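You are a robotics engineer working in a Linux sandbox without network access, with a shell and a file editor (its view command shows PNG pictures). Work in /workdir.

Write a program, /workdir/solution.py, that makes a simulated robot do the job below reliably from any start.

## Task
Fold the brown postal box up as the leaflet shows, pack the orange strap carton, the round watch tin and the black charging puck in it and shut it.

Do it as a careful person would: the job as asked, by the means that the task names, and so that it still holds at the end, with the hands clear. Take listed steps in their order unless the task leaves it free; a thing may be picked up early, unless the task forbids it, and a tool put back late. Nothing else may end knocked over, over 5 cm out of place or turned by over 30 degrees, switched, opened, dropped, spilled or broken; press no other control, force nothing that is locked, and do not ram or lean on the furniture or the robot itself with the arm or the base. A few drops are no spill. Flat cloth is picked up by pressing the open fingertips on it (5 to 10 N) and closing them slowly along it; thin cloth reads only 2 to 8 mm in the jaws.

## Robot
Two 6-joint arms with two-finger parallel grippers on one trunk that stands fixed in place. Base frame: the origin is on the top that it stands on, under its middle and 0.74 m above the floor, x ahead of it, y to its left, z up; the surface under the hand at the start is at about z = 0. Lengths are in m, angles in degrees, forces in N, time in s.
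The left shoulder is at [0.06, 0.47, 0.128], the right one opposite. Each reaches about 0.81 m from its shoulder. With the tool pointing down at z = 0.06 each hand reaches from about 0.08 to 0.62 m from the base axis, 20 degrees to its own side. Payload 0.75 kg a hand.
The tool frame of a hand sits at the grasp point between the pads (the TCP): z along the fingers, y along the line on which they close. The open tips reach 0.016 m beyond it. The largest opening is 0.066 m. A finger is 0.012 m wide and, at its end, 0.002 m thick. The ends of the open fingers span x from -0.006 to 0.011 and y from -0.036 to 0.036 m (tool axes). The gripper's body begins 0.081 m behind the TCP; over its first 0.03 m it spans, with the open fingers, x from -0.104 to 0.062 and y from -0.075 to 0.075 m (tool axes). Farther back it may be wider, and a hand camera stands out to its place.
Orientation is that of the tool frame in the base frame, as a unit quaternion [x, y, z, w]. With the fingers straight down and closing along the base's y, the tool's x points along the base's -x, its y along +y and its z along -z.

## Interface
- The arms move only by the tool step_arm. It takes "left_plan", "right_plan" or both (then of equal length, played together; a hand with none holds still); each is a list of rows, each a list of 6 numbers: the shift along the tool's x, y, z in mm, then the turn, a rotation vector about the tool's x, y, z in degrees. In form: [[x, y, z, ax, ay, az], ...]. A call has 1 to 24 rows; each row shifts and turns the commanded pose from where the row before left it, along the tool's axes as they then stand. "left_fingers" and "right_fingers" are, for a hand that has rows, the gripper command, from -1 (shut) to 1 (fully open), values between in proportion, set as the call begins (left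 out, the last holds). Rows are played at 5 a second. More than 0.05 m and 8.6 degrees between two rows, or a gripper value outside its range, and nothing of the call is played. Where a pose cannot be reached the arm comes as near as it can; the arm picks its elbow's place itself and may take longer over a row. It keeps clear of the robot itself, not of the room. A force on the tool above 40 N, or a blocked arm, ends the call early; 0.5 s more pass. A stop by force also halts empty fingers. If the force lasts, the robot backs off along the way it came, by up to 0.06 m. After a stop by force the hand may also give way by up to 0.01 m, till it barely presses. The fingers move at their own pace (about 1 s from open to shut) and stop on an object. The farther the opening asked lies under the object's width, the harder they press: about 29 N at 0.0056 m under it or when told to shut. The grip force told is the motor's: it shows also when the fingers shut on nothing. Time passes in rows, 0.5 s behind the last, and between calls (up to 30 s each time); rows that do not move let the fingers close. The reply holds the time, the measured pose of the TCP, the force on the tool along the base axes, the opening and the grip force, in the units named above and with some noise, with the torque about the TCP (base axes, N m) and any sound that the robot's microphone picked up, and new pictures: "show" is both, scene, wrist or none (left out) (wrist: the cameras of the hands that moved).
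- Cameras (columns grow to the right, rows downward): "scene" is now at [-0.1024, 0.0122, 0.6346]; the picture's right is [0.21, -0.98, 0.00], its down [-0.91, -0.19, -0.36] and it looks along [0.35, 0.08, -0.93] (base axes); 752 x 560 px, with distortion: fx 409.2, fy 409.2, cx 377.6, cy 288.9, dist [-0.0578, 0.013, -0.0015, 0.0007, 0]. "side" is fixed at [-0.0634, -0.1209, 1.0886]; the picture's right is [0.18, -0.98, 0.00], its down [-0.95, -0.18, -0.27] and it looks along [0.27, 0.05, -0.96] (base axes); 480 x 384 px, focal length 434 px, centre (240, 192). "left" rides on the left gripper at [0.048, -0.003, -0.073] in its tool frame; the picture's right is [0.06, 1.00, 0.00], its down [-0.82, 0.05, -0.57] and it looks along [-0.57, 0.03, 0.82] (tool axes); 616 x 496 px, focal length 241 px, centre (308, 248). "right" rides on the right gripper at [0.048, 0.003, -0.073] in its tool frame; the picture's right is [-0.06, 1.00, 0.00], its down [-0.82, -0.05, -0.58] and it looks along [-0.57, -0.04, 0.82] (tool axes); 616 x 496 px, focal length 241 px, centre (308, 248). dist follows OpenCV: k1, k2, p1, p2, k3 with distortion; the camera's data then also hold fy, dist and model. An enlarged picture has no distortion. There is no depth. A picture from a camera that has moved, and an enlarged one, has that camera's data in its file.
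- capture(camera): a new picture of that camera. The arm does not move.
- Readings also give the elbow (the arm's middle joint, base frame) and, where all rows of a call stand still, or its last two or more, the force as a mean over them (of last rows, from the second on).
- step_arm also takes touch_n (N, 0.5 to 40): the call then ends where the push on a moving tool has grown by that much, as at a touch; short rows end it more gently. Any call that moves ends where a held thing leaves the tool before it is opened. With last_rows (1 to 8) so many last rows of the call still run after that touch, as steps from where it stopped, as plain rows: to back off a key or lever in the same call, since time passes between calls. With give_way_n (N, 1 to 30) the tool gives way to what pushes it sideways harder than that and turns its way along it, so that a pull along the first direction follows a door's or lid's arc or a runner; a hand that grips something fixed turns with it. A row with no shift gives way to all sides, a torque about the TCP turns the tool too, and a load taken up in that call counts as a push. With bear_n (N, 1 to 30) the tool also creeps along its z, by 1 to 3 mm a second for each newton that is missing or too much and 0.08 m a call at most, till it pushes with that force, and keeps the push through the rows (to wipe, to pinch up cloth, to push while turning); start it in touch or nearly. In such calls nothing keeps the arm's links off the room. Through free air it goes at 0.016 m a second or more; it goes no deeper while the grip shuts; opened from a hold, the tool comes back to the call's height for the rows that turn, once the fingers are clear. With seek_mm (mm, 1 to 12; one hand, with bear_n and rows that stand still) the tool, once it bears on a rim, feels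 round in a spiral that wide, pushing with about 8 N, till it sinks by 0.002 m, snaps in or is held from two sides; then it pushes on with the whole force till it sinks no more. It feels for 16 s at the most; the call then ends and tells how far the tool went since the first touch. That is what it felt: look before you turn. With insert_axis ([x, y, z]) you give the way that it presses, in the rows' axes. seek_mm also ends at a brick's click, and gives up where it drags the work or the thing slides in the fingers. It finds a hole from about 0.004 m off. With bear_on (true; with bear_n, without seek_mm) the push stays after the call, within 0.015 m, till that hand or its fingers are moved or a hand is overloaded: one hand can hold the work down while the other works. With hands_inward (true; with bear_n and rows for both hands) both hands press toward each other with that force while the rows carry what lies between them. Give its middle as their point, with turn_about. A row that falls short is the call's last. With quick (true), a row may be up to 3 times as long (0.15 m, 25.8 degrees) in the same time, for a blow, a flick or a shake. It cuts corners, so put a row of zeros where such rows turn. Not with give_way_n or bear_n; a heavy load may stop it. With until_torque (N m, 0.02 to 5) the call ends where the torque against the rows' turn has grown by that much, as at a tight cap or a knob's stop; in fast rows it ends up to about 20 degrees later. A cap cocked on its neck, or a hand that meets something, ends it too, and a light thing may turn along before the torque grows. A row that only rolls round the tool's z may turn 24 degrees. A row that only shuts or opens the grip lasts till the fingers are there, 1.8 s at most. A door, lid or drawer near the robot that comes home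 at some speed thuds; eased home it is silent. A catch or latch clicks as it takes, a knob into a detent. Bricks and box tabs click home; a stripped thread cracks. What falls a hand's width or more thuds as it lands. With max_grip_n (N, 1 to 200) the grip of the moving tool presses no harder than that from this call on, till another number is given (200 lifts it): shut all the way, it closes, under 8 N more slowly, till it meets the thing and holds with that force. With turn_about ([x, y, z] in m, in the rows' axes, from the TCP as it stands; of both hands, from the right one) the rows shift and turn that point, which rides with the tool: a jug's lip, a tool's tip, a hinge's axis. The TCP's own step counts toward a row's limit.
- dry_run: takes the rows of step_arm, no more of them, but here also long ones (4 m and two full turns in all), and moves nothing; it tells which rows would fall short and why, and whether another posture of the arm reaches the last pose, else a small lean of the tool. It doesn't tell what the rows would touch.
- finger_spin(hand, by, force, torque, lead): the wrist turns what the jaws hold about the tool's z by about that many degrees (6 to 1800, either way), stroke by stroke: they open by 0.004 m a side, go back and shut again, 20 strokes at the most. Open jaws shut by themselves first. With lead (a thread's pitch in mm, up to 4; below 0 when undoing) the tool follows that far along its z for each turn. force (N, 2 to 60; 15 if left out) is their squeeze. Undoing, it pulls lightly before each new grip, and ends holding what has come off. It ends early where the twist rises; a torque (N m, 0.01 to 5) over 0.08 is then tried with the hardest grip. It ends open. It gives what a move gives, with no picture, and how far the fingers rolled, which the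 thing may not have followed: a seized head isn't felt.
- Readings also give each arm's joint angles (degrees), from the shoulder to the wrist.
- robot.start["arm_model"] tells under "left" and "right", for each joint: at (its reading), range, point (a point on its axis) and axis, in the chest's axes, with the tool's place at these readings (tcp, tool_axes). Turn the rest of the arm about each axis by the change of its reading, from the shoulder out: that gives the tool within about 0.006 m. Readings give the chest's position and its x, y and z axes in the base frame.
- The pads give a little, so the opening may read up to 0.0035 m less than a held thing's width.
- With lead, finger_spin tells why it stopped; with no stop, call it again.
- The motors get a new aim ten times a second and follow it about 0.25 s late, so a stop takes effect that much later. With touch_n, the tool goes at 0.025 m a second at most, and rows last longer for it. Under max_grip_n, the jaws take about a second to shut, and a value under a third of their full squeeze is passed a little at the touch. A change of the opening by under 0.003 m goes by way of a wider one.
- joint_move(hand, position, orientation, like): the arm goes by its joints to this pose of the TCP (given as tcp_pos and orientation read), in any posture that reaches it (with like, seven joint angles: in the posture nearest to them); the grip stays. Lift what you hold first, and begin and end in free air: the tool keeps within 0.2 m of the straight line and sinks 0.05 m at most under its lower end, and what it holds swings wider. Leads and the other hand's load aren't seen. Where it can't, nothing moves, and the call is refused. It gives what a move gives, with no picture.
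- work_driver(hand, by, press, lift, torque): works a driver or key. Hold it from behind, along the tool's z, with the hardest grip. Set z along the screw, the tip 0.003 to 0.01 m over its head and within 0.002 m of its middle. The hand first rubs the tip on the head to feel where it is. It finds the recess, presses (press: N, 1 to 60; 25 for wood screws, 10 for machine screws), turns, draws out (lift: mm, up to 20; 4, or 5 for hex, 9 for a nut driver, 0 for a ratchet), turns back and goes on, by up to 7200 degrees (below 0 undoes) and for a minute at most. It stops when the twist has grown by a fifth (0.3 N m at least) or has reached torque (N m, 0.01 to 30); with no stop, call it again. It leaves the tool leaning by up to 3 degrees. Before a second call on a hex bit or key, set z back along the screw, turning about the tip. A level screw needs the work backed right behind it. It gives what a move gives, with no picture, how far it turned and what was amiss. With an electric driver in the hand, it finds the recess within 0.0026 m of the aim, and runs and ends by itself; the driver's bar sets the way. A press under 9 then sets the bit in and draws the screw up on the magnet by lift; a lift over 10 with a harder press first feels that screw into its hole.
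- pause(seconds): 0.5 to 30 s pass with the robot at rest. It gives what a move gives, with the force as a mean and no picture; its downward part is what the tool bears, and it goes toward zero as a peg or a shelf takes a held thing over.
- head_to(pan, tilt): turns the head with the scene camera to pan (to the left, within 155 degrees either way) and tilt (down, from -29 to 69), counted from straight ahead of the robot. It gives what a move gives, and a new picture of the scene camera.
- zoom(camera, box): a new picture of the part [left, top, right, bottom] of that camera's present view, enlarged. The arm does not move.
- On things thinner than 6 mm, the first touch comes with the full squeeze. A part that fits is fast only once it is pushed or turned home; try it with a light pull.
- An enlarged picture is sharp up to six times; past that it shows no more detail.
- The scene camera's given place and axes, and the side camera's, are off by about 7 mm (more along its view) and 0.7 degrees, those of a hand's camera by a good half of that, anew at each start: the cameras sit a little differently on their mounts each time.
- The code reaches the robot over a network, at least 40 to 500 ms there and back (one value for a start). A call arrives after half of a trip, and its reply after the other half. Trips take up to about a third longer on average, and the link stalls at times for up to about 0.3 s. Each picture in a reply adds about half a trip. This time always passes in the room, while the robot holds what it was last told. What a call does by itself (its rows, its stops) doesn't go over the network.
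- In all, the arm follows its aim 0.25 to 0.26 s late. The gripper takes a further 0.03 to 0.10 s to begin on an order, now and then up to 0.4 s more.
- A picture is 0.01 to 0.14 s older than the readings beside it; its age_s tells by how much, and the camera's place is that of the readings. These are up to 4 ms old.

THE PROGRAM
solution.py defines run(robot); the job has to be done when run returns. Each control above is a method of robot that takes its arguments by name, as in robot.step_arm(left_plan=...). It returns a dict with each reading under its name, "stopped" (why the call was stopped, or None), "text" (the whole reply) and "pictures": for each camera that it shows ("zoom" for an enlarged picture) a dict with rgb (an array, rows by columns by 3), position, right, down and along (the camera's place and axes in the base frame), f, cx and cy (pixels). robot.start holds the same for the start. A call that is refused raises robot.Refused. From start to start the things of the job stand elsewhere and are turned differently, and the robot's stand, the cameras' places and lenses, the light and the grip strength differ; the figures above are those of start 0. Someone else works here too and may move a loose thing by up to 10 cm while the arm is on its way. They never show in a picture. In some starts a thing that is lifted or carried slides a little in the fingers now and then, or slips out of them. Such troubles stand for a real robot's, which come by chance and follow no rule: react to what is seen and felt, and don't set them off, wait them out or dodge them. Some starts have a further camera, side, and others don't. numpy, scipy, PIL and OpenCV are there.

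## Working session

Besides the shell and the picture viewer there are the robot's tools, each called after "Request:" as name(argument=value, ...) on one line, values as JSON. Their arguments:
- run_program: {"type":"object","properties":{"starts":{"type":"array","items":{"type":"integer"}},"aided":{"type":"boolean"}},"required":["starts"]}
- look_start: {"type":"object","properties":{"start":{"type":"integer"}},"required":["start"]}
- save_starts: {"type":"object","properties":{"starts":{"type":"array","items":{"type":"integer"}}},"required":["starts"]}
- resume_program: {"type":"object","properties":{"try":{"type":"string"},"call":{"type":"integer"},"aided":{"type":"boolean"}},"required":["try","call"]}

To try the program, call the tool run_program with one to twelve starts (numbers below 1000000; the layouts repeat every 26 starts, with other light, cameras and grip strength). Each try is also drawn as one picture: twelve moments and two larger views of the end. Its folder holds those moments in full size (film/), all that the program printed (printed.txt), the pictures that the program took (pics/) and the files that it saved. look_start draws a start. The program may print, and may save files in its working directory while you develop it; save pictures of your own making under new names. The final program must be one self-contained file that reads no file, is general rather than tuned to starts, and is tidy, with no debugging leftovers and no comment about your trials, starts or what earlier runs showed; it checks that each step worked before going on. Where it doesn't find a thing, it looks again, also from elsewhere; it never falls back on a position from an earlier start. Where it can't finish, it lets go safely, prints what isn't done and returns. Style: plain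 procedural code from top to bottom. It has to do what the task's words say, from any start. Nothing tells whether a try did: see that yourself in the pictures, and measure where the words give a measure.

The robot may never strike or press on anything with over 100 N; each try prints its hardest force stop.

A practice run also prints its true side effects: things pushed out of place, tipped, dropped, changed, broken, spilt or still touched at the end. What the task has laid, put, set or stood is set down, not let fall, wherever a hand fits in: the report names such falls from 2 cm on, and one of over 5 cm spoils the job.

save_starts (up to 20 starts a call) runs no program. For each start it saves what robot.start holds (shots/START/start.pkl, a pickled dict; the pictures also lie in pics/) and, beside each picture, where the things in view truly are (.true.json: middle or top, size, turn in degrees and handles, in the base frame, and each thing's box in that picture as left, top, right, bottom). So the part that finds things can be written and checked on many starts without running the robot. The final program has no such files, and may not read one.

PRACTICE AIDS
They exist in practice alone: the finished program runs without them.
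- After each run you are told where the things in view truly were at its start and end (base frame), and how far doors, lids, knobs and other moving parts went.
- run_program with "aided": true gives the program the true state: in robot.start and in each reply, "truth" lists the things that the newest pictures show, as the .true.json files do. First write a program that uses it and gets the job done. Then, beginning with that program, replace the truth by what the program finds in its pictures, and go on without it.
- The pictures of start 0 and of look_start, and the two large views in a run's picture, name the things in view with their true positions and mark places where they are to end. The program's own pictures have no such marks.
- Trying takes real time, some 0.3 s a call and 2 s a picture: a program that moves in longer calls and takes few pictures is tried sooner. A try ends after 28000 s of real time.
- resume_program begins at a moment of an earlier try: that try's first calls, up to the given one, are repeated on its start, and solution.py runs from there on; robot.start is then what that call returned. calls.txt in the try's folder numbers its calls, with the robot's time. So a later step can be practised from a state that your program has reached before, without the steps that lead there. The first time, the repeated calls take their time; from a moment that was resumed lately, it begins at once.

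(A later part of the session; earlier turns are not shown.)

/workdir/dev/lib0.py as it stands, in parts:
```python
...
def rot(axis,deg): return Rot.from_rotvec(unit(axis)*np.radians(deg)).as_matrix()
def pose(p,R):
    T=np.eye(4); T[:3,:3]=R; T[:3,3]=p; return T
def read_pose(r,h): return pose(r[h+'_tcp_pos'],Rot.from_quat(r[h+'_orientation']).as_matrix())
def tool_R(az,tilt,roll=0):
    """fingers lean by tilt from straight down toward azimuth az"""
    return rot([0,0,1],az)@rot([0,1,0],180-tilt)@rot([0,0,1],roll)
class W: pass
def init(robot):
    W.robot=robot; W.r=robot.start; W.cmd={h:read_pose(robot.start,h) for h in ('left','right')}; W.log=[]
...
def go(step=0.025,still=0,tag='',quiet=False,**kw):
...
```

View /workdir/v/a.jpg

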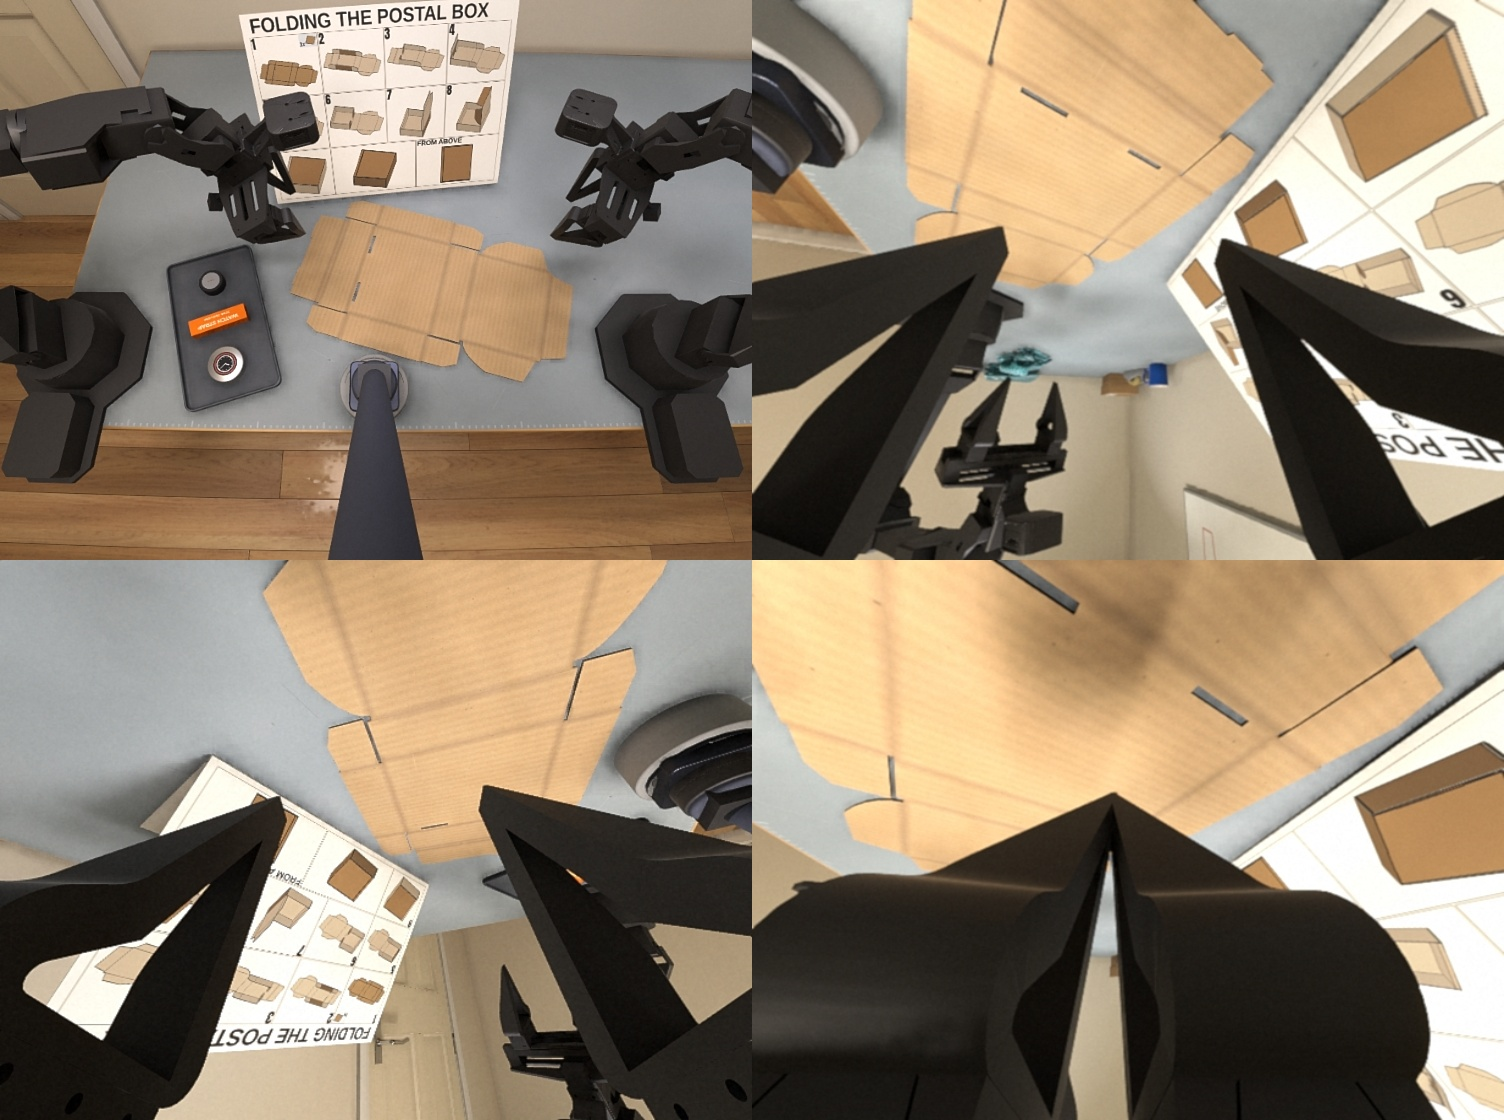

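```bash
cd /workdir; cat > dev/kin0.py <<'EOF'
SHOULDER={'left':np.array([0.06,0.47,0.128]),'right':np.array([0.06,-0.47,0.128])}
UP,OFF,FORE,HAND=0.3,0.05955,0.3,0.2
def Rx(a): c,s=np.cos(a),np.sin(a); return np.array([[1,0,0],[0,c,-s],[0,s,c]])
def Ry(a): c,s=np.cos(a),np.sin(a); return np.array([[c,0,s],[0,1,0],[-s,0,c]])
def Rz(a): c,s=np.cos(a),np.sin(a); return np.array([[c,-s,0],[s,c,0],[0,0,1]])
def chain(h,q):
    p0=SHOULDER[h]; R1=Rz(q[0]); R2=R1@Ry(q[1]); p2=p0+R2@[OFF,0,UP]; R3=R2@Ry(q[2]); p3=p2+R3@[0,0,FORE]
    R4=R3@Rz(q[3]); R5=R4@Ry(q[4]); R6=R5@Rz(q[5])
    return pose(p3+R6[:,2]*HAND,R6),np.array([p0,p0,p2,p3,p3,p3]),np.array([R1[:,2],R1[:,1],R1[:,1],R3[:,2],R4[:,1],R5[:,2]])
def fk(h,q): return chain(h,q)[0]
def jac(h,q):
    T,P,A=chain(h,q)
    return np.vstack([np.cross(A,T[:3,3]-P).T,A.T])
def qread(r,h):
    a=np.radians(r[h+'_joint angles']); s=-1 if h=='left' else 1
    return np.array([s*a[0],a[1],a[3],s*a[4],a[5],s*a[6]])
def ik(h,T,near=None):
    w=T[:3,3]-T[:3,2]*HAND-SHOULDER[h]; q0=np.arctan2(w[1],w[0]); r=np.hypot(w[0],w[1]); d=np.hypot(r,w[2]); L=np.hypot(UP,OFF); b=np.arctan2(OFF,UP)
    e=np.arccos(np.clip((d*d-L*L-FORE**2)/(2*L*FORE),-1,1)); a=np.arctan2(r,w[2])-np.arctan2(FORE*np.sin(e),L+FORE*np.cos(e))
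    q1,q2=a-b,e+b
    M=(Rz(q0)@Ry(q1+q2)).T@T[:3,:3]
    best=None
    for s in (1,-1):
        q=np.array([q0,q1,q2,np.arctan2(s*M[1,2],s*M[0,2]),s*np.arccos(np.clip(M[2,2],-1,1)),np.arctan2(s*M[2,1],-s*M[2,0])])
        c=abs(q[3]) if near is None else np.abs(q-near).sum()
        if best is None or c<best[0]: best=(c,q)
    return best[1]
EOF
cat > dev/t.py <<'EOF'
exec(open('dev/lib0.py').read()); exec(open('dev/kin0.py').read())
for i in [0,1,6,24]:
    s=pickle.load(open(f'shots/{i}/start.pkl','rb'))
    for h in ('left','right'):
        m=s['arm_model'][h]; q=qread({h+'_joint angles':m['at']},h); T=fk(h,q); M=read_pose(s,h)
        print(i,h,(T[:3,3]-M[:3,3])*1000,T[:3,:3].T@(T[:3,3]-np.array(m['tcp'])-s['chest position'])*1000,np.degrees(Rot.from_matrix(T[:3,:3]@M[:3,:3].T).as_rotvec()),np.degrees(ik(h,M)-q))
        p=s['pictures'][h]; print('   cam',M[:3,:3].T@(p['position']-M[:3,3]),M[:3,:3].T@p['right'],M[:3,:3].T@p['along'],p['f'],p['rgb'].shape, 'dist' in p)
    print(s['pictures']['scene']['f'],s['pictures']['scene']['rgb'].shape)
EOF
python3 dev/t.py
```

```text
0 left [-0.1478  0.1574 -0.434 ] [0.1397 0.2527 0.5384] [ 0.0035  0.0267 -0.0501] [-0.0214  0.034  -0.117   0.0068  0.0573 -0.0704]
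   cam [ 0.0483 -0.0031 -0.073 ] [ 0.0589  0.9982 -0.0006] [-0.5753  0.0344  0.8172] 241.4 (496, 616, 3) False
0 right [ 0.0642 -0.2432 -0.0367] [0.1276 0.1577 0.4389] [-0.0168 -0.0461  0.0362] [ 0.0308  0.0175 -0.0263  0.0182  0.055   0.0651]
   cam [ 0.049   0.0035 -0.072 ] [-0.0606  0.9982 -0.0002] [-0.5762 -0.0347  0.8166] 241.4 (496, 616, 3) False
409.2 (560, 752, 3)
1 left [-0.1692 -0.0046 -0.3268] [-0.0334 -0.0049  0.1261] [-0.0479  0.0014 -0.0351] [-0.022   0.0418 -0.1072  0.0462  0.0739 -0.0533]
   cam [ 0.0473 -0.0037 -0.0731] [0.0597 0.9982 0.0015] [-0.5742  0.0332  0.8181] 241.4 (496, 616, 3) False
1 right [-0.0537  0.0158 -0.3276] [-0.0481  0.0182  0.1267] [-0.0132  0.0326  0.0241] [ 0.0027  0.0167 -0.0976 -0.0245  0.0549  0.0192]
   cam [ 0.0489  0.002  -0.0716] [-0.0602  0.9982  0.001 ] [-0.5737 -0.0354  0.8183] 241.4 (496, 616, 3) False
336.1 (560, 752, 3)
6 left [-0.1222  0.2065 -0.2526] [ 0.1141 -0.0947  0.3549] [-0.0049 -0.0205 -0.0343] [-0.0371  0.0445 -0.0994  0.0034  0.0756 -0.0708]
   cam [ 0.0474 -0.0033 -0.0733] [ 0.0594  0.9982 -0.0002] [-0.5751  0.0344  0.8173] 241.4 (496, 616, 3) False
6 right [-0.073  -0.0185 -0.278 ] [ 0.0679 -0.1173  0.2798] [0.0098 0.0473 0.0432] [ 0.0119 -0.0071 -0.0469 -0.0167  0.009   0.0525]
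   cam [ 0.0489  0.0021 -0.0721] [-0.0605  0.9982 -0.0004] [-0.574  -0.0345  0.818 ] 241.4 (496, 616, 3) False
392.5 (560, 752, 3)
24 left [ 0.0242 -0.1091 -0.1992] [ 0.1702 -0.1146  0.4   ] [ 0.054   0.0747 -0.1302] [-0.0019 -0.0686  0.0391  0.0197 -0.0604 -0.1256]
   cam [ 0.0485 -0.0031 -0.0733] [ 0.0593  0.9983 -0.    ] [-0.5745  0.0341  0.8178] 241.4 (496, 616, 3) False
24 right [-0.144  -0.0733 -0.3246] [ 0.1406 -0.0659  0.3277] [ 0.0441  0.0218 -0.0053] [ 0.0074  0.1939 -0.4271 -0.0451  0.258  -0.0122]
   cam [ 0.048   0.004  -0.0721] [-0.0602  0.9982  0.0003] [-0.5754 -0.0349  0.8172] 241.4 (496, 616, 3) False
419.4 (560, 752, 3)
```

```bash
cd /workdir; sed -i 's/0.3,0.05955,0.3,0.2$/0.3,0.05955,0.3,0.1997/' dev/kin0.py; cat dev/lib0.py dev/kin0.py > solution.py; cat >> solution.py <<'EOF'
def run(robot):
    init(robot)
    rng=np.random.default_rng(1)
    go(left=pose([0.2,0.3,0.25],tool_R(-60,0)),right=pose([0.2,-0.33,0.25],tool_R(60,0)),quiet=True)
    pics=[]
    r=robot.head_to(pan=-12,tilt=68); pics.append(('scene',r['pictures']['scene'],r))
    p=r['pictures']['scene']
    box=[t for t in r['truth'] if t['name']=='brown postal box'][0]
    B=pose([*box['centre'][:2],0],rot([0,0,1],box['yaw']))
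    def proj(P):
        d=np.array(P)-p['position']
        return p['cx']+p['f']*d@p['right']/(d@p['along']), p['cy']+p['f']*d@p['down']/(d@p['along'])
    u,v=proj((B@[0,0.06,0,1])[:3])
    for w,Ys in ((160,[0.06]),(100,[-0.05,0.17])):
      for Y in Ys:
        u,v=proj((B@[0,Y,0,1])[:3])
        z=robot.zoom(camera='scene',box=[int(u-w),int(v-w*.75),int(u+w),int(v+w*.75)]); pics.append(('zoom',z['pictures']['zoom'],None))
    for k in range(22):
        def rp(h):
            s=1 if h=='left' else -1
            if (k%2==0)==(h=='left'): P=[rng.uniform(0.13,0.23),s*rng.uniform(-0.0,0.08)+(-0.03 if s>0 else -0.06),rng.uniform(0.06,0.18)]
            else: P=[rng.uniform(0.13,0.23),s*rng.uniform(0.17,0.22)-0.05,rng.uniform(0.09,0.18)]
            return pose(P,tool_R(-s*rng.uniform(50,100),rng.uniform(10,42),rng.uniform(-40,40)))
        A={h:rp(h) for h in ('left','right')}
        h='left' if k%2==0 else 'right'
        go(**A,quiet=True,tag='big')
        r=robot.capture(camera=h); pics.append((h,r['pictures'][h],W.log[-1]))
        for j in range(3):
            s=rng.choice([0.003,0.008,0.02])
            A={h:pose(W.cmd[h][:3,3]+rng.uniform(-s,s,3),W.cmd[h][:3,:3]@rot(rng.normal(size=3),s*200)) for h in A}
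            go(**A,quiet=True,tag='small',step=0.006)
        r=robot.capture(camera=h); pics.append((h,r['pictures'][h],W.log[-1]))
    r=robot.capture(camera='scene')
    pickle.dump(dict(log=W.log,pics=pics,B=B,start=robot.start,end=r['truth']),open('id.pkl','wb'))
    print([l['r']['stopped'] for l in W.log if l['r']['stopped']])
EOF
```

```text
(no output)
```

Request:
run_program(starts=[0,11,19], aided=true)

```text
start 0: the program ran to its end; ended at 135 s after 138 calls; force stops 0; side effects: none; picture: runs/005_start0/film.png
truly, at the start (base frame, m): brown postal box middle [0.195, -0.045, 0.002], turned 164.0 degrees; orange strap carton middle [0.11, 0.253, 0.013], turned 111.0 degrees; brown postal box inside top [0.195, -0.047, 0.003], turned 164.0 degrees; round watch tin middle [0.038, 0.229, 0.014], turned 108.0 degrees; black charging puck middle [0.179, 0.275, 0.013], turned 108.0 degrees; brown postal box left lid wing middle [0.239, -0.254, 0.002], turned to 0.0 degrees (shut 90.0, open 0.0); goods tray middle [0.11, 0.253, 0.006], turned 108.0 degrees; brown postal box lid flap middle [0.12, -0.307, 0.002], turned to 0.0 degrees (shut 90.0, open 0.0); brown postal box left back ear middle [0.275, -0.167, 0.002], turned to 0.0 degrees (shut 90.0, open 0.0); brown postal box inner wall middle [0.236, 0.099, 0.002], turned to 0.0 degrees (shut 90.0, open 0.0); brown postal box lid middle [0.144, -0.224, 0.002], turned to 0.0 degrees (shut 90.0, open 0.0); brown postal box wall top middle [0.229, 0.073, 0.002], turned to -0.0 degrees (shut 90.0, open 0.0); brown postal box front wall middle [0.221, 0.047, 0.002], turned to -0.0 degrees (shut 90.0, open 0.0); brown postal box left front ear middle [0.328, 0.018, 0.002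], turned to -0.0 degrees (shut 90.0, open 0.0); brown postal box right front ear middle [0.116, 0.079, 0.002], turned to -0.0 degrees (shut 90.0, open 0.0); postal box leaflet middle [0.464, -0.016, 0.133], turned -83.0 degrees
truly, at the end (base frame, m): brown postal box middle [0.191, -0.054, 0.002], turned 164.0 degrees; orange strap carton middle [0.11, 0.253, 0.013], turned 111.0 degrees; brown postal box inside top [0.19, -0.056, 0.003], turned 164.0 degrees; round watch tin middle [0.038, 0.229, 0.014], turned 108.0 degrees; black charging puck middle [0.179, 0.275, 0.013], turned 108.0 degrees; brown postal box back wall middle [0.164, -0.146, 0.002], turned to 0.0 degrees (shut 90.0, open 0.0); brown postal box left back ear middle [0.271, -0.176, 0.002], turned to 0.0 degrees (shut 90.0, open 0.0); brown postal box left side middle [0.297, -0.085, 0.002], turned to 0.0 degrees (shut 90.0, open 0.0); brown postal box lid middle [0.139, -0.233, 0.002], turned to 0.0 degrees (shut 90.0, open 0.0); brown postal box left lid wing middle [0.235, -0.264, 0.002], turned to 0.0 degrees (shut 90.0, open 0.0); brown postal box inner wall middle [0.232, 0.09, 0.002], turned to -0.0 degrees (shut 90.0, open 0.0); brown postal box right back ear middle [0.058, -0.115, 0.002], turned to 0.0 degrees (shut 90.0, open 0.0); brown postal box right front ear middle [0.111, 0.07, 0.002], turned to 0.0 degrees (shut 90.0, open 0.0); brown postal box wall top middle [0.225, 0.064, 0.002], turned to 1.0 degrees (shut 90.0, open 0.0); brown postal box right side middle [0.084, -0.023, 0.002], turned to 0.0 degrees (shut 90.0, open 0.0); brown postal box front wall middle [0.217, 0.038, 0.002], turned to -0.1 degrees (shut 90.0, open 0.0)
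truly, parts that move: brown postal box left lid wing turns from 90 (shut) to 0 (open) degrees: 0 at the start, 0 to 0 on the way, 0 at the end; brown postal box lid flap turns from 90 (shut) to 0 (open) degrees: 0 at the start, 0 to 0 on the way, 0 at the end; brown postal box left back ear turns from 90 (shut) to 0 (open) degrees: 0 at the start, 0 to 0 on the way, 0 at the end; brown postal box inner wall turns from 90 (shut) to 0 (open) degrees: 0 at the start, 0 to 0 on the way, -0 at the end; brown postal box lid turns from 90 (shut) to 0 (open) degrees: 0 at the start, 0 to 0 on the way, 0 at the end; brown postal box wall top turns from 90 (shut) to 0 (open) degrees: -0 at the start, -0 to 1 on the way, 1 at the end; brown postal box front wall turns from 90 (shut) to 0 (open) degrees: -0 at the start, -0.2 to -0 on the way, -0.1 at the end; brown postal box left front ear turns from 90 (shut) to 0 (open) degrees: -0 at the start, -0 to -0 on the way, 0 at the end
[]

start 11: the program ran to its end; ended at 163 s after 138 calls; force stops 0; side effects: none; picture: runs/005_start11/film.png
truly, at the start (base frame, m): brown postal box middle [0.205, -0.108, 0.002], turned 177.0 degrees; orange strap carton middle [0.149, 0.258, 0.013], turned 110.0 degrees; brown postal box inside top [0.205, -0.109, 0.003], turned 177.0 degrees; round watch tin middle [0.076, 0.236, 0.014], turned 107.0 degrees; black charging puck middle [0.217, 0.28, 0.013], turned 107.0 degrees; brown postal box left lid wing middle [0.294, -0.302, 0.002], turned to 0.0 degrees (shut 90.0, open 0.0); brown postal box lid flap middle [0.19, -0.379, 0.002], turned to 0.0 degrees (shut 90.0, open 0.0); brown postal box lid middle [0.195, -0.294, 0.002], turned to 0.0 degrees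 (shut 90.0, open 0.0); brown postal box left back ear middle [0.31, -0.209, 0.002], turned to 0.0 degrees (shut 90.0, open 0.0); goods tray middle [0.149, 0.258, 0.006], turned 107.0 degrees; brown postal box back wall middle [0.2, -0.203, 0.002], turned to -0.0 degrees (shut 90.0, open 0.0); brown postal box right lid wing middle [0.094, -0.291, 0.002], turned to 0.0 degrees (shut 90.0, open 0.0); brown postal box left side middle [0.316, -0.114, 0.002], turned to 0.0 degrees (shut 90.0, open 0.0); brown postal box inner wall middle [0.214, 0.042, 0.002], turned to 0.0 degrees (shut 90.0, open 0.0); brown postal box wall top middle [0.212, 0.015, 0.002], turned to -0.0 degrees (shut 90.0, open 0.0)
truly, at the end (base frame, m): brown postal box middle [0.2, -0.127, 0.002], turned 175.0 degrees; orange strap carton middle [0.149, 0.258, 0.013], turned 110.0 degrees; brown postal box inside top [0.2, -0.129, 0.003], turned 175.0 degrees; round watch tin middle [0.076, 0.236, 0.014], turned 107.0 degrees; black charging puck middle [0.217, 0.28, 0.013], turned 107.0 degrees; brown postal box front wall middle [0.209, -0.032, 0.002], turned to 0.0 degrees (shut 90.0, open 0.0); brown postal box back wall middle [0.191, -0.222, 0.002], turned to 0.0 degrees (shut 90.0, open 0.0); brown postal box left side middle [0.311, -0.138, 0.002], turned to 0.2 degrees (shut 90.0, open 0.0); brown postal box right side middle [0.09, -0.117, 0.002], turned to 0.1 degrees (shut 90.0, open 0.0); brown postal box wall top middle [0.212, -0.004, 0.002], turned to -0.0 degrees (shut 90.0, open 0.0); brown postal box left back ear middle [0.301, -0.232, 0.002], turned to 0.0 degrees (shut 90.0, open 0.0); brown postal box left front ear middle [0.32, -0.041, 0.002], turned to 0.1 degrees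 (shut 90.0, open 0.0); brown postal box inner wall middle [0.215, 0.022, 0.002], turned to 0.0 degrees (shut 90.0, open 0.0); brown postal box right back ear middle [0.081, -0.211, 0.002], turned to 0.0 degrees (shut 90.0, open 0.0); brown postal box right front ear middle [0.1, -0.02, 0.002], turned to 0.0 degrees (shut 90.0, open 0.0); goods tray middle [0.149, 0.258, 0.006], turned 107.0 degrees
truly, parts that move: brown postal box left lid wing turns from 90 (shut) to 0 (open) degrees: 0 at the start, 0 to 0.1 on the way, 0.1 at the end; brown postal box lid flap turns from 90 (shut) to 0 (open) degrees: 0 at the start, 0 to 0 on the way, 0 at the end; brown postal box lid turns from 90 (shut) to 0 (open) degrees: 0 at the start, 0 to 0 on the way, -0 at the end; brown postal box left back ear turns from 90 (shut) to 0 (open) degrees: 0 at the start, 0 to 0 on the way, 0 at the end; brown postal box back wall turns from 90 (shut) to 0 (open) degrees: -0 at the start, -0 to -0 on the way, 0 at the end; brown postal box right lid wing turns from 90 (shut) to 0 (open) degrees: 0 at the start, 0 to 0.1 on the way, 0.1 at the end; brown postal box left side turns from 90 (shut) to 0 (open) degrees: 0 at the start, 0 to 0.2 on the way, 0.2 at the end; brown postal box inner wall turns from 90 (shut) to 0 (open) degrees: 0 at the start, 0 to 0 on the way, 0 at the end
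[]

start 19: the program ran to its end; ended at 139 s after 138 calls; force stops 0; side effects: none; picture: runs/005_start19/film.png
truly, at the start (base frame, m): brown postal box middle [0.159, -0.068, 0.002], turned 167.0 degrees; orange strap carton middle [0.206, 0.246, 0.013], turned -4.0 degrees; brown postal box inside top [0.158, -0.069, 0.003], turned 167.0 degrees; round watch tin middle [0.215, 0.322, 0.014], turned -7.0 degrees; black charging puck middle [0.197, 0.175, 0.013], turned -7.0 degrees; goods tray middle [0.206, 0.246, 0.006], turned -7.0 degrees; brown postal box left lid wing middle [0.213, -0.274, 0.002], turned to 0.0 degrees (shut 90.0, open 0.0); brown postal box left back ear middle [0.245, -0.185, 0.002], turned to 0.0 degrees (shut 90.0, open 0.0); brown postal box lid flap middle [0.097, -0.333, 0.002], turned to 0.0 degrees (shut 90.0, open 0.0); brown postal box lid middle [0.117, -0.249, 0.002], turned to 0.0 degrees (shut 90.0, open 0.0); brown postal box inner wall middle [0.192, 0.079, 0.002], turned to 0.0 degrees (shut 90.0, open 0.0); brown postal box wall top middle [0.186, 0.052, 0.002], turned to -0.0 degrees (shut 90.0, open 0.0); postal box leaflet middle [0.492, 0.017, 0.133], turned -91.0 degrees; brown postal box left side middle [0.266, -0.092, 0.002], turned to 0.0 degrees (shut 90.0, open 0.0)
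truly, at the end (base frame, m): brown postal box middle [0.154, -0.08, 0.002], turned 167.0 degrees; orange strap carton middle [0.206, 0.246, 0.013], turned -4.0 degrees; brown postal box inside top [0.154, -0.082, 0.003], turned 167.0 degrees; round watch tin middle [0.215, 0.322, 0.014], turned -7.0 degrees; black charging puck middle [0.197, 0.175, 0.013], turned -7.0 degrees; brown postal box left side middle [0.262, -0.105, 0.002], turned to 0.0 degrees (shut 90.0, open 0.0); brown postal box left back ear middle [0.24, -0.198, 0.002], turned to 0.1 degrees (shut 90.0, open 0.0); brown postal box back wall middle [0.132, -0.173, 0.002], turned to 0.0 degrees (shut 90.0, open 0.0); brown postal box left front ear middle [0.284, -0.011, 0.002], turned to 0.0 degrees (shut 90.0, open 0.0); brown postal box inner wall middle [0.189, 0.066, 0.002], turned to 0.2 degrees (shut 90.0, open 0.0); brown postal box front wall middle [0.176, 0.013, 0.002], turned to -0.1 degrees (shut 90.0, open 0.0); brown postal box wall top middle [0.182, 0.04, 0.002], turned to -0.2 degrees (shut 90.0, open 0.0); brown postal box left lid wing middle [0.208, -0.287, 0.002], turned to 0.0 degrees (shut 90.0, open 0.0); brown postal box lid middle [0.112, -0.262, 0.002], turned to 0.0 degrees (shut 90.0, open 0.0); goods tray middle [0.206, 0.246, 0.006], turned -7.0 degrees; brown postal box right side middle [0.047, -0.055, 0.002], turned to 0.1 degrees (shut 90.0, open 0.0)
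truly, parts that move: brown postal box left lid wing turns from 90 (shut) to 0 (open) degrees: 0 at the start, 0 to 0 on the way, 0 at the end; brown postal box left back ear turns from 90 (shut) to 0 (open) degrees: 0 at the start, 0 to 0.1 on the way, 0.1 at the end; brown postal box lid flap turns from 90 (shut) to 0 (open) degrees: 0 at the start, 0 to 0 on the way, 0 at the end; brown postal box lid turns from 90 (shut) to 0 (open) degrees: 0 at the start, 0 to 0 on the way, 0 at the end; brown postal box inner wall turns from 90 (shut) to 0 (open) degrees: 0 at the start, 0 to 0.7 on the way, 0.2 at the end; brown postal box wall top turns from 90 (shut) to 0 (open) degrees: -0 at the start, -0.5 to -0 on the way, -0.2 at the end; brown postal box left side turns from 90 (shut) to 0 (open) degrees: 0 at the start, 0 to 0 on the way, 0 at the end; brown postal box back wall turns from 90 (shut) to 0 (open) degrees: -0 at the start, -0 to -0 on the way, 0 at the end
[]
```

```bash
cd /workdir; ls runs; du -sh runs; df -h . | tail -1
```

```text
003_start0
004_start0
005_start0
005_start11
005_start19
238M	runs
/dev/vda        252G  1.7G   80G   3% /
```

```bash
cd /workdir; cat > dev/t.py <<'EOF'
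exec(open('dev/lib0.py').read()); exec(open('dev/kin0.py').read())
import cv2
for h in ('left','right'):
  D=[]
  for s in (0,11,19):
    d=pickle.load(open(f'runs/005_start{s}/id.pkl','rb')); L=d['log']
    for i in range(1,len(L)):
        qm=ik(h,read_pose(L[i]['r'],h),qread(L[i]['r'],h)); qc=ik(h,L[i]['cmd'][h],qm)
        qm0=ik(h,read_pose(L[i-1]['r'],h),qread(L[i-1]['r'],h))
        T,P,A=chain(h,qm)
        D.append([s,L[i]['tag']=='big',*np.degrees(qc-qm),*np.degrees(qm-qm0),*np.degrees(qm),np.hypot(*(P[3]-P[0])[:2])])
  D=np.array(D); np.save(f'dev/id_{h}.npy',D)
  print(h)
  for j in range(6):
    e=D[:,2+j]; m=D[:,8+j]
    out=[]
    for s in (0,11,19):
      for big in (1,0):
        k=(D[:,0]==s)&(D[:,1]==big)
        p=k&(m>0.5); n=k&(m<-0.5)
        out.append('%5.2f±%.2f/%5.2f±%.2f'%(np.median(e[p]),e[p].std(),np.median(e[n]),e[n].std()))
    print(j,' | '.join(out))
# rectify
d=pickle.load(open('runs/005_start0/id.pkl','rb')); B=d['B']
for k in (1,2,3):
    p=d['pics'][k][1]; print(p['f'],p['rgb'].shape); cv2.imwrite(f'v/z{k}.png',p['rgb'][:,:,::-1])
EOF
python3 dev/t.py 2>&1 | grep -v -i warn
```

```text
left
0  0.34±0.22/-0.11±0.28 |  0.33±0.15/-0.16±0.29 |  0.22±0.23/-0.38±0.12 |  0.30±0.16/-0.28±0.30 |  0.44±0.25/-0.22±0.19 |  0.36±0.14/-0.35±0.27
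1  0.06±0.11/-0.78±0.13 | -0.02±0.57/-0.80±0.20 | -0.02±0.16/-0.88±0.18 |  0.00±0.53/-0.85±0.13 |  0.03±0.10/-0.88±0.12 | -0.04±0.43/-0.91±0.19
2  0.02±0.28/-0.79±0.30 |  0.19±0.18/-0.67±0.26 |  0.34±0.20/-0.55±0.23 |  0.32±0.20/-0.53±0.36 |  0.18±0.33/-0.67±0.13 |  0.33±0.18/-0.62±0.33
3 -0.69±0.38/-1.17±0.27 | -0.83±0.35/-1.05±0.42 | -0.55±0.37/-0.98±0.30 | -0.70±0.46/-1.10±0.29 | -0.57±0.36/-1.13±0.39 | -0.62±0.46/-1.14±0.45
4  0.10±0.18/-0.32±0.38 | -0.14±0.19/-0.26±0.23 |  0.01±0.21/-0.43±0.31 | -0.18±0.18/-0.41±0.25 |  0.04±0.22/-0.60±0.29 | -0.27±0.31/-0.50±0.19
5  0.94±0.25/ 0.12±0.52 |  0.73±0.43/ 0.34±0.42 |  0.74±0.19/-0.20±0.52 |  0.61±0.35/ 0.05±0.46 |  0.71±0.31/ 0.18±0.54 |  0.74±0.47/ 0.08±0.45
right
0  0.06±0.18/-0.78±0.33 | -0.02±0.26/-0.66±0.26 |  0.11±0.25/-0.78±0.23 |  0.08±0.25/-0.77±0.22 |  0.13±0.24/-0.90±0.32 | -0.04±0.28/-0.86±0.21
1  0.01±0.13/-0.42±0.30 |  0.08±0.26/-0.53±0.34 |  0.20±0.14/-0.39±0.24 |  0.16±0.25/-0.37±0.31 |  0.03±0.14/-0.25±0.34 |  0.10±0.25/-0.45±0.33
2 -0.03±0.22/-1.04±0.24 | -0.10±0.15/-0.99±0.17 |  0.05±0.14/-1.35±0.23 | -0.09±0.22/-1.12±0.17 | -0.07±0.20/-1.06±0.19 | -0.06±0.21/-0.97±0.18
3  1.77±0.61/ 1.50±0.40 |  1.86±0.57/ 1.45±0.54 |  1.63±0.47/ 1.46±0.36 |  1.66±0.44/ 1.38±0.41 |  1.74±0.46/ 1.41±0.64 |  1.71±0.45/ 1.37±0.52
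4  0.44±0.25/-0.11±0.35 |  0.25±0.30/-0.13±0.28 |  0.43±0.20/-0.03±0.35 |  0.22±0.32/-0.08±0.26 |  0.37±0.22/-0.15±0.42 |  0.26±0.31/-0.09±0.27
5 -0.98±0.50/-1.37±0.67 | -0.67±0.57/-1.29±0.63 | -0.59±0.47/-1.07±0.40 | -0.52±0.25/-1.13±0.46 | -0.73±0.79/-1.56±0.40 | -0.74±0.62/-1.28±0.47
942.2 (561, 752, 3)
1514.8 (561, 752, 3)
1511.2 (561, 752, 3)
```

```bash
cd /workdir; cat > dev/t.py <<'EOF'
exec(open('dev/lib0.py').read()); exec(open('dev/kin0.py').read())
from scipy.optimize import least_squares
for h in ('left','right'):
  for s in (0,11,19):
    d=pickle.load(open(f'runs/005_start{s}/id.pkl','rb')); L=d['log']; M0=read_pose(d['start'],h)
    qm=np.array([ik(h,read_pose(l['r'],h),qread(l['r'],h)) for l in L])
    dq=np.degrees(np.diff(qm,axis=0)); 
    def E(x):
        C=pose(M0[:3,3]+x[:3]/1000,Rot.from_rotvec(np.radians(x[3:6])).as_matrix()@M0[:3,:3])@np.linalg.inv(M0)
        return np.degrees(np.array([ik(h,C@l['cmd'][h],q) for l,q in zip(L,qm)])-qm)[1:]
    def res(x):
        e=E(x)-np.sign(dq)*x[6:12]-x[12:18]
        return np.r_[(e*(abs(dq)>0.4)).ravel(),x[12:18]*[2,.3,.3,2,.3,2]]
    o=least_squares(res,np.zeros(18),loss='soft_l1',f_scale=0.15,diff_step=None,x_scale=1)
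    x=o.x; e=E(x)-np.sign(dq)*x[6:12]-x[12:18]
    print(h,s,'C0',x[:6].round(2),'start rot',np.degrees(Rot.from_matrix(Ry(np.pi)@M0[:3,:3].T).as_rotvec()).round(2),'\n   fric',x[6:12].round(2),'bias',x[12:].round(2),'mad',np.array([np.median(abs(e[abs(dq[:,j])>.4,j])) for j in range(6)]).round(2))
EOF
python3 dev/t.py 2>&1 | grep -v -i warn
```

```text
left 0 C0 [-0.2   0.7   5.81 -0.22 -0.88  0.02] start rot [-0.46 -0.92  0.11] 
   fric [0.27 0.43 0.42 0.2  0.13 0.3 ] bias [ 0.   -0.84 -0.58  0.03  0.1   0.04] mad [0.08 0.09 0.14 0.16 0.15 0.22]
left 11 C0 [ 0.9  -1.32  2.67  0.39 -0.64 -0.02] start rot [-0.46 -0.92  0.11] 
   fric [0.28 0.43 0.42 0.18 0.14 0.27] bias [ 0.   -0.15 -0.42  0.02 -0.08  0.05] mad [0.11 0.11 0.17 0.14 0.19 0.23]
left 19 C0 [ 0.31  0.2   3.42  0.39 -0.68  0.09] start rot [-0.34 -0.92 -0.  ] 
   fric [0.34 0.48 0.45 0.25 0.19 0.32] bias [-0.   -0.42 -0.31  0.09 -0.14 -0.04] mad [0.09 0.08 0.13 0.16 0.15 0.24]
right 0 C0 [-0.65 -1.9   7.17  0.38 -1.29 -0.12] start rot [ 0.11 -1.15  0.11] 
   fric [0.33 0.36 0.46 0.26 0.16 0.36] bias [ 0.   -1.04 -0.45  0.13  0.04  0.06] mad [0.15 0.12 0.13 0.17 0.15 0.27]
right 11 C0 [ 0.2  -1.26  7.13 -0.11 -1.17  0.05] start rot [ 0.11 -1.15 -0.23] 
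   fric [0.4  0.38 0.56 0.19 0.14 0.34] bias [ 0.   -0.65 -0.5  -0.03  0.21  0.03] mad [0.12 0.15 0.12 0.18 0.18 0.23]
right 19 C0 [ 0.41 -0.11  4.85 -0.54 -1.04 -0.01] start rot [-0.   -1.15  0.23] 
   fric [0.36 0.3  0.47 0.17 0.13 0.3 ] bias [ 0.   -0.   -0.37 -0.03 -0.2   0.05] mad [0.13 0.15 0.1  0.21 0.13 0.27]
```

View /workdir/v/z2.png

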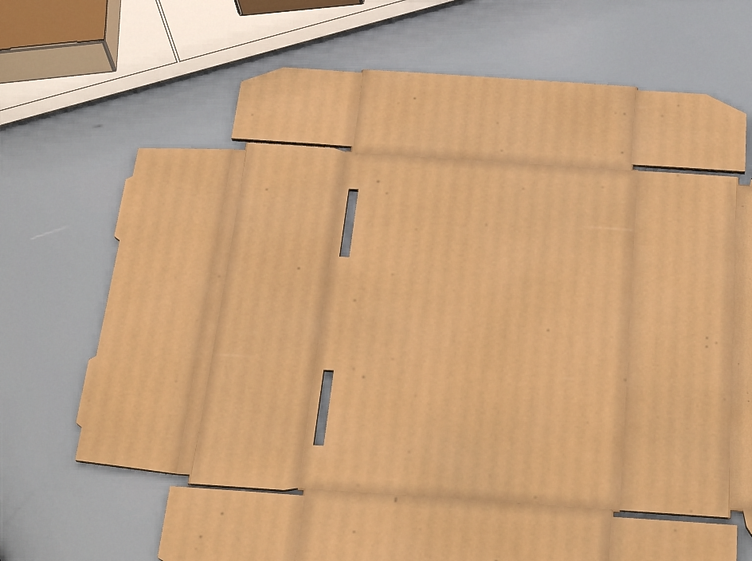

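```bash
cd /workdir; cat > dev/t.py <<'EOF'
exec(open('dev/lib0.py').read())
import cv2
S=4.0
def rect(p,B,z=0.003):
    Y,X=np.meshgrid(np.arange(-190,305,1/S),np.arange(-145,145,1/S))
    P=np.stack([X/1000,Y/1000,np.full_like(X,z)],-1)@B[:3,:3].T+B[:3,3]-p['position']
    u=p['cx']+p['f']*(P@p['right'])/(P@p['along']); v=p['cy']+p['f']*(P@p['down'])/(P@p['along'])
    return cv2.remap(p['rgb'][:,:,::-1],u.astype('f4'),v.astype('f4'),cv2.INTER_CUBIC)
d=pickle.load(open('runs/005_start11/id.pkl','rb'))
im=rect(d['pics'][1][1],d['B'])
for y in range(-180,305,20):
    cv2.line(im,(int((y+190)*S),0),(int((y+190)*S),14),(0,0,255),1); cv2.putText(im,str(y),(int((y+190)*S)-12,28),0,0.45,(0,0,255),1)
for x in range(-140,145,20):
    cv2.line(im,(0,int((x+145)*S)),(14,int((x+145)*S)),(0,0,255),1); cv2.putText(im,str(x),(16,int((x+145)*S)+4),0,0.45,(0,0,255),1)
cv2.imwrite('v/a.jpg',im)
EOF
python3 dev/t.py
```

```text
(no output)
```

View /workdir/v/a.jpg

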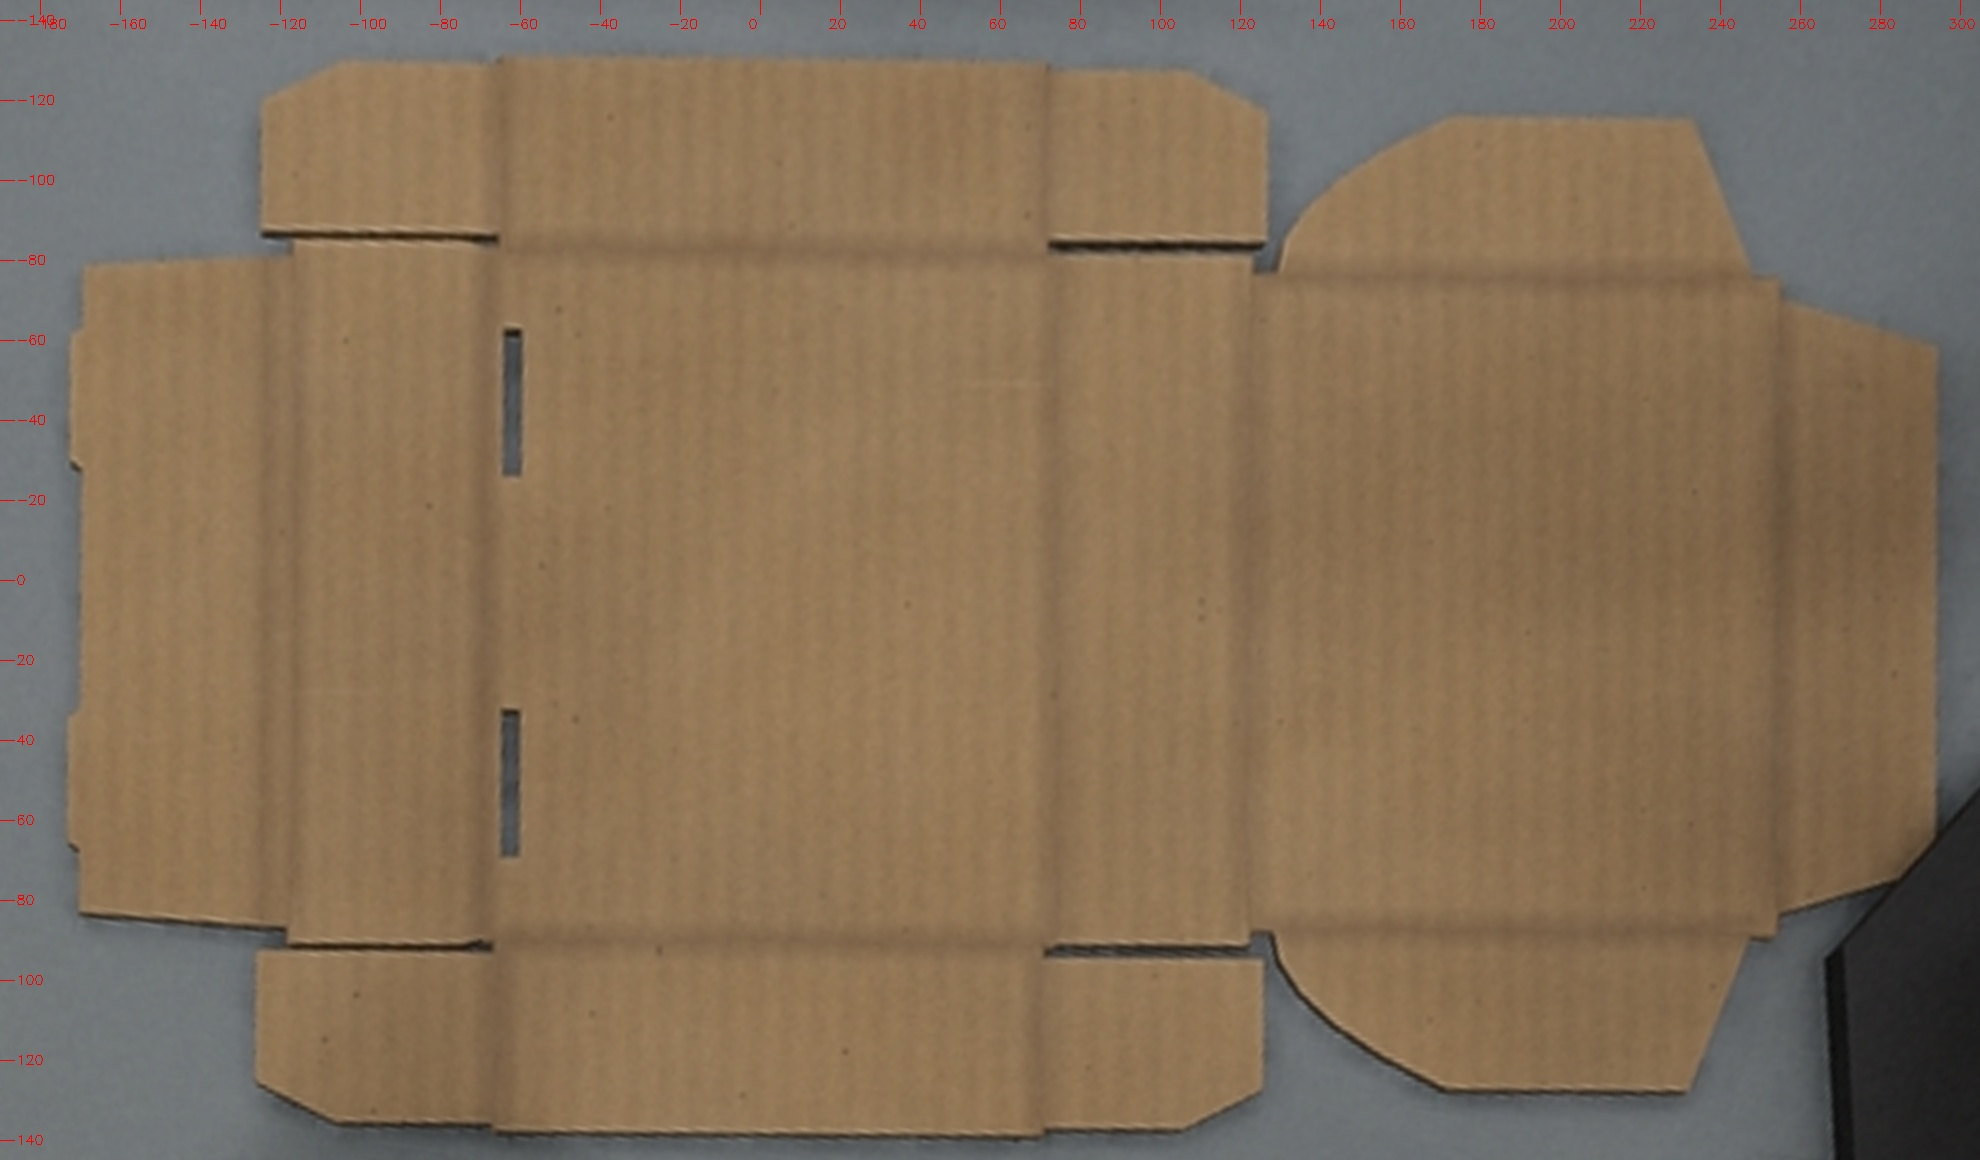

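```bash
cd /workdir
cat > dev/t.py <<'EOF'
exec(open('dev/lib0.py').read()); exec(open('dev/kin0.py').read())
from scipy.optimize import least_squares
for h in ('left','right'):
  for s in (0,11,19):
    d=pickle.load(open(f'runs/005_start{s}/id.pkl','rb')); L=d['log']; M0=read_pose(d['start'],h)
    qm=np.array([ik(h,read_pose(l['r'],h),qread(l['r'],h)) for l in L])
    tau=np.array([jac(h,q).T@np.r_[l['r'][h+'_wrist_force'],l['r'][h+'_torque']] for q,l in zip(qm,L)])
    def E(x):
        C=pose(M0[:3,3]+x[:3]/1000,Rot.from_rotvec(np.radians(x[3:6])).as_matrix()@M0[:3,:3])@np.linalg.inv(M0)
        return np.degrees(np.array([ik(h,C@l['cmd'][h],q) for l,q in zip(L,qm)])-qm)
    def res(x):
        return np.r_[(E(x)+tau*x[6:12]-x[12:18]).ravel(),x[12:18]*.05]
    o=least_squares(res,np.zeros(18),loss='soft_l1',f_scale=0.1)
    x=o.x; e=res(x)[:-6].reshape(-1,6)
    print(h,s,'C0',x[:6].round(2),'K',np.degrees(1/x[6:12]).round(1),'bias',x[12:].round(2),'sd',e.std(0).round(2),'tau',tau.std(0).round(2))
EOF
python3 dev/t.py 2>&1 | grep -v -i warn
```

```text
left 0 C0 [ 0.34 -0.42  6.93 -0.51 -1.    0.  ] K [    105.4     358.8     305.9    -234.  -110917.       19.2] bias [ 0.   -0.65 -0.97 -0.03  0.15  0.09] sd [0.22 0.41 0.21 0.33 0.27 0.4 ] tau [0.39 1.38 2.15 0.19 1.18 0.08]
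left 11 C0 [ 1.27 -2.51  3.01  0.31 -0.59  0.  ] K [  98.1  295.2  286.8  452.1 4922.7   18.8] bias [-0.    0.13 -0.76 -0.1   0.04  0.1 ] sd [0.25 0.41 0.21 0.35 0.26 0.39] tau [0.38 1.29 2.01 0.19 1.12 0.08]
left 19 C0 [ 0.93 -1.13  4.88  0.12 -0.83  0.08] K [  100.5   295.2   260.8  -203.8 -1675.3    20.6] bias [ 0.   -0.29 -0.76  0.08 -0.01 -0.01] sd [0.25 0.42 0.19 0.4  0.29 0.45] tau [0.48 1.15 2.   0.22 1.11 0.07]
right 0 C0 [-0.73 -0.9   7.01  0.61 -1.09 -0.23] K [   89.4 -1595.3   270.6  -137.9 -2748.2    14.5] bias [-0.01 -0.91 -0.87  0.42  0.27  0.03] sd [0.29 0.47 0.2  0.37 0.26 0.46] tau [0.38 0.59 1.96 0.22 1.01 0.08]
right 11 C0 [ 0.31 -0.51  8.1   0.08 -1.19  0.01] K [  102.6  -288.2   259.7  -133.4 -1389.1    20. ] bias [-0.   -0.71 -0.8   0.01  0.34  0.04] sd [0.3  0.45 0.18 0.32 0.26 0.42] tau [0.45 0.65 2.22 0.26 1.13 0.08]
right 19 C0 [ 0.45  0.34  6.03 -0.36 -1.09 -0.1 ] K [   97.3 -3299.1   268.   -265.7  -852.5    19. ] bias [ 0.   -0.02 -0.67 -0.03 -0.04  0.08] sd [0.31 0.44 0.19 0.32 0.23 0.43] tau [0.46 0.64 2.03 0.25 1.03 0.07]
```

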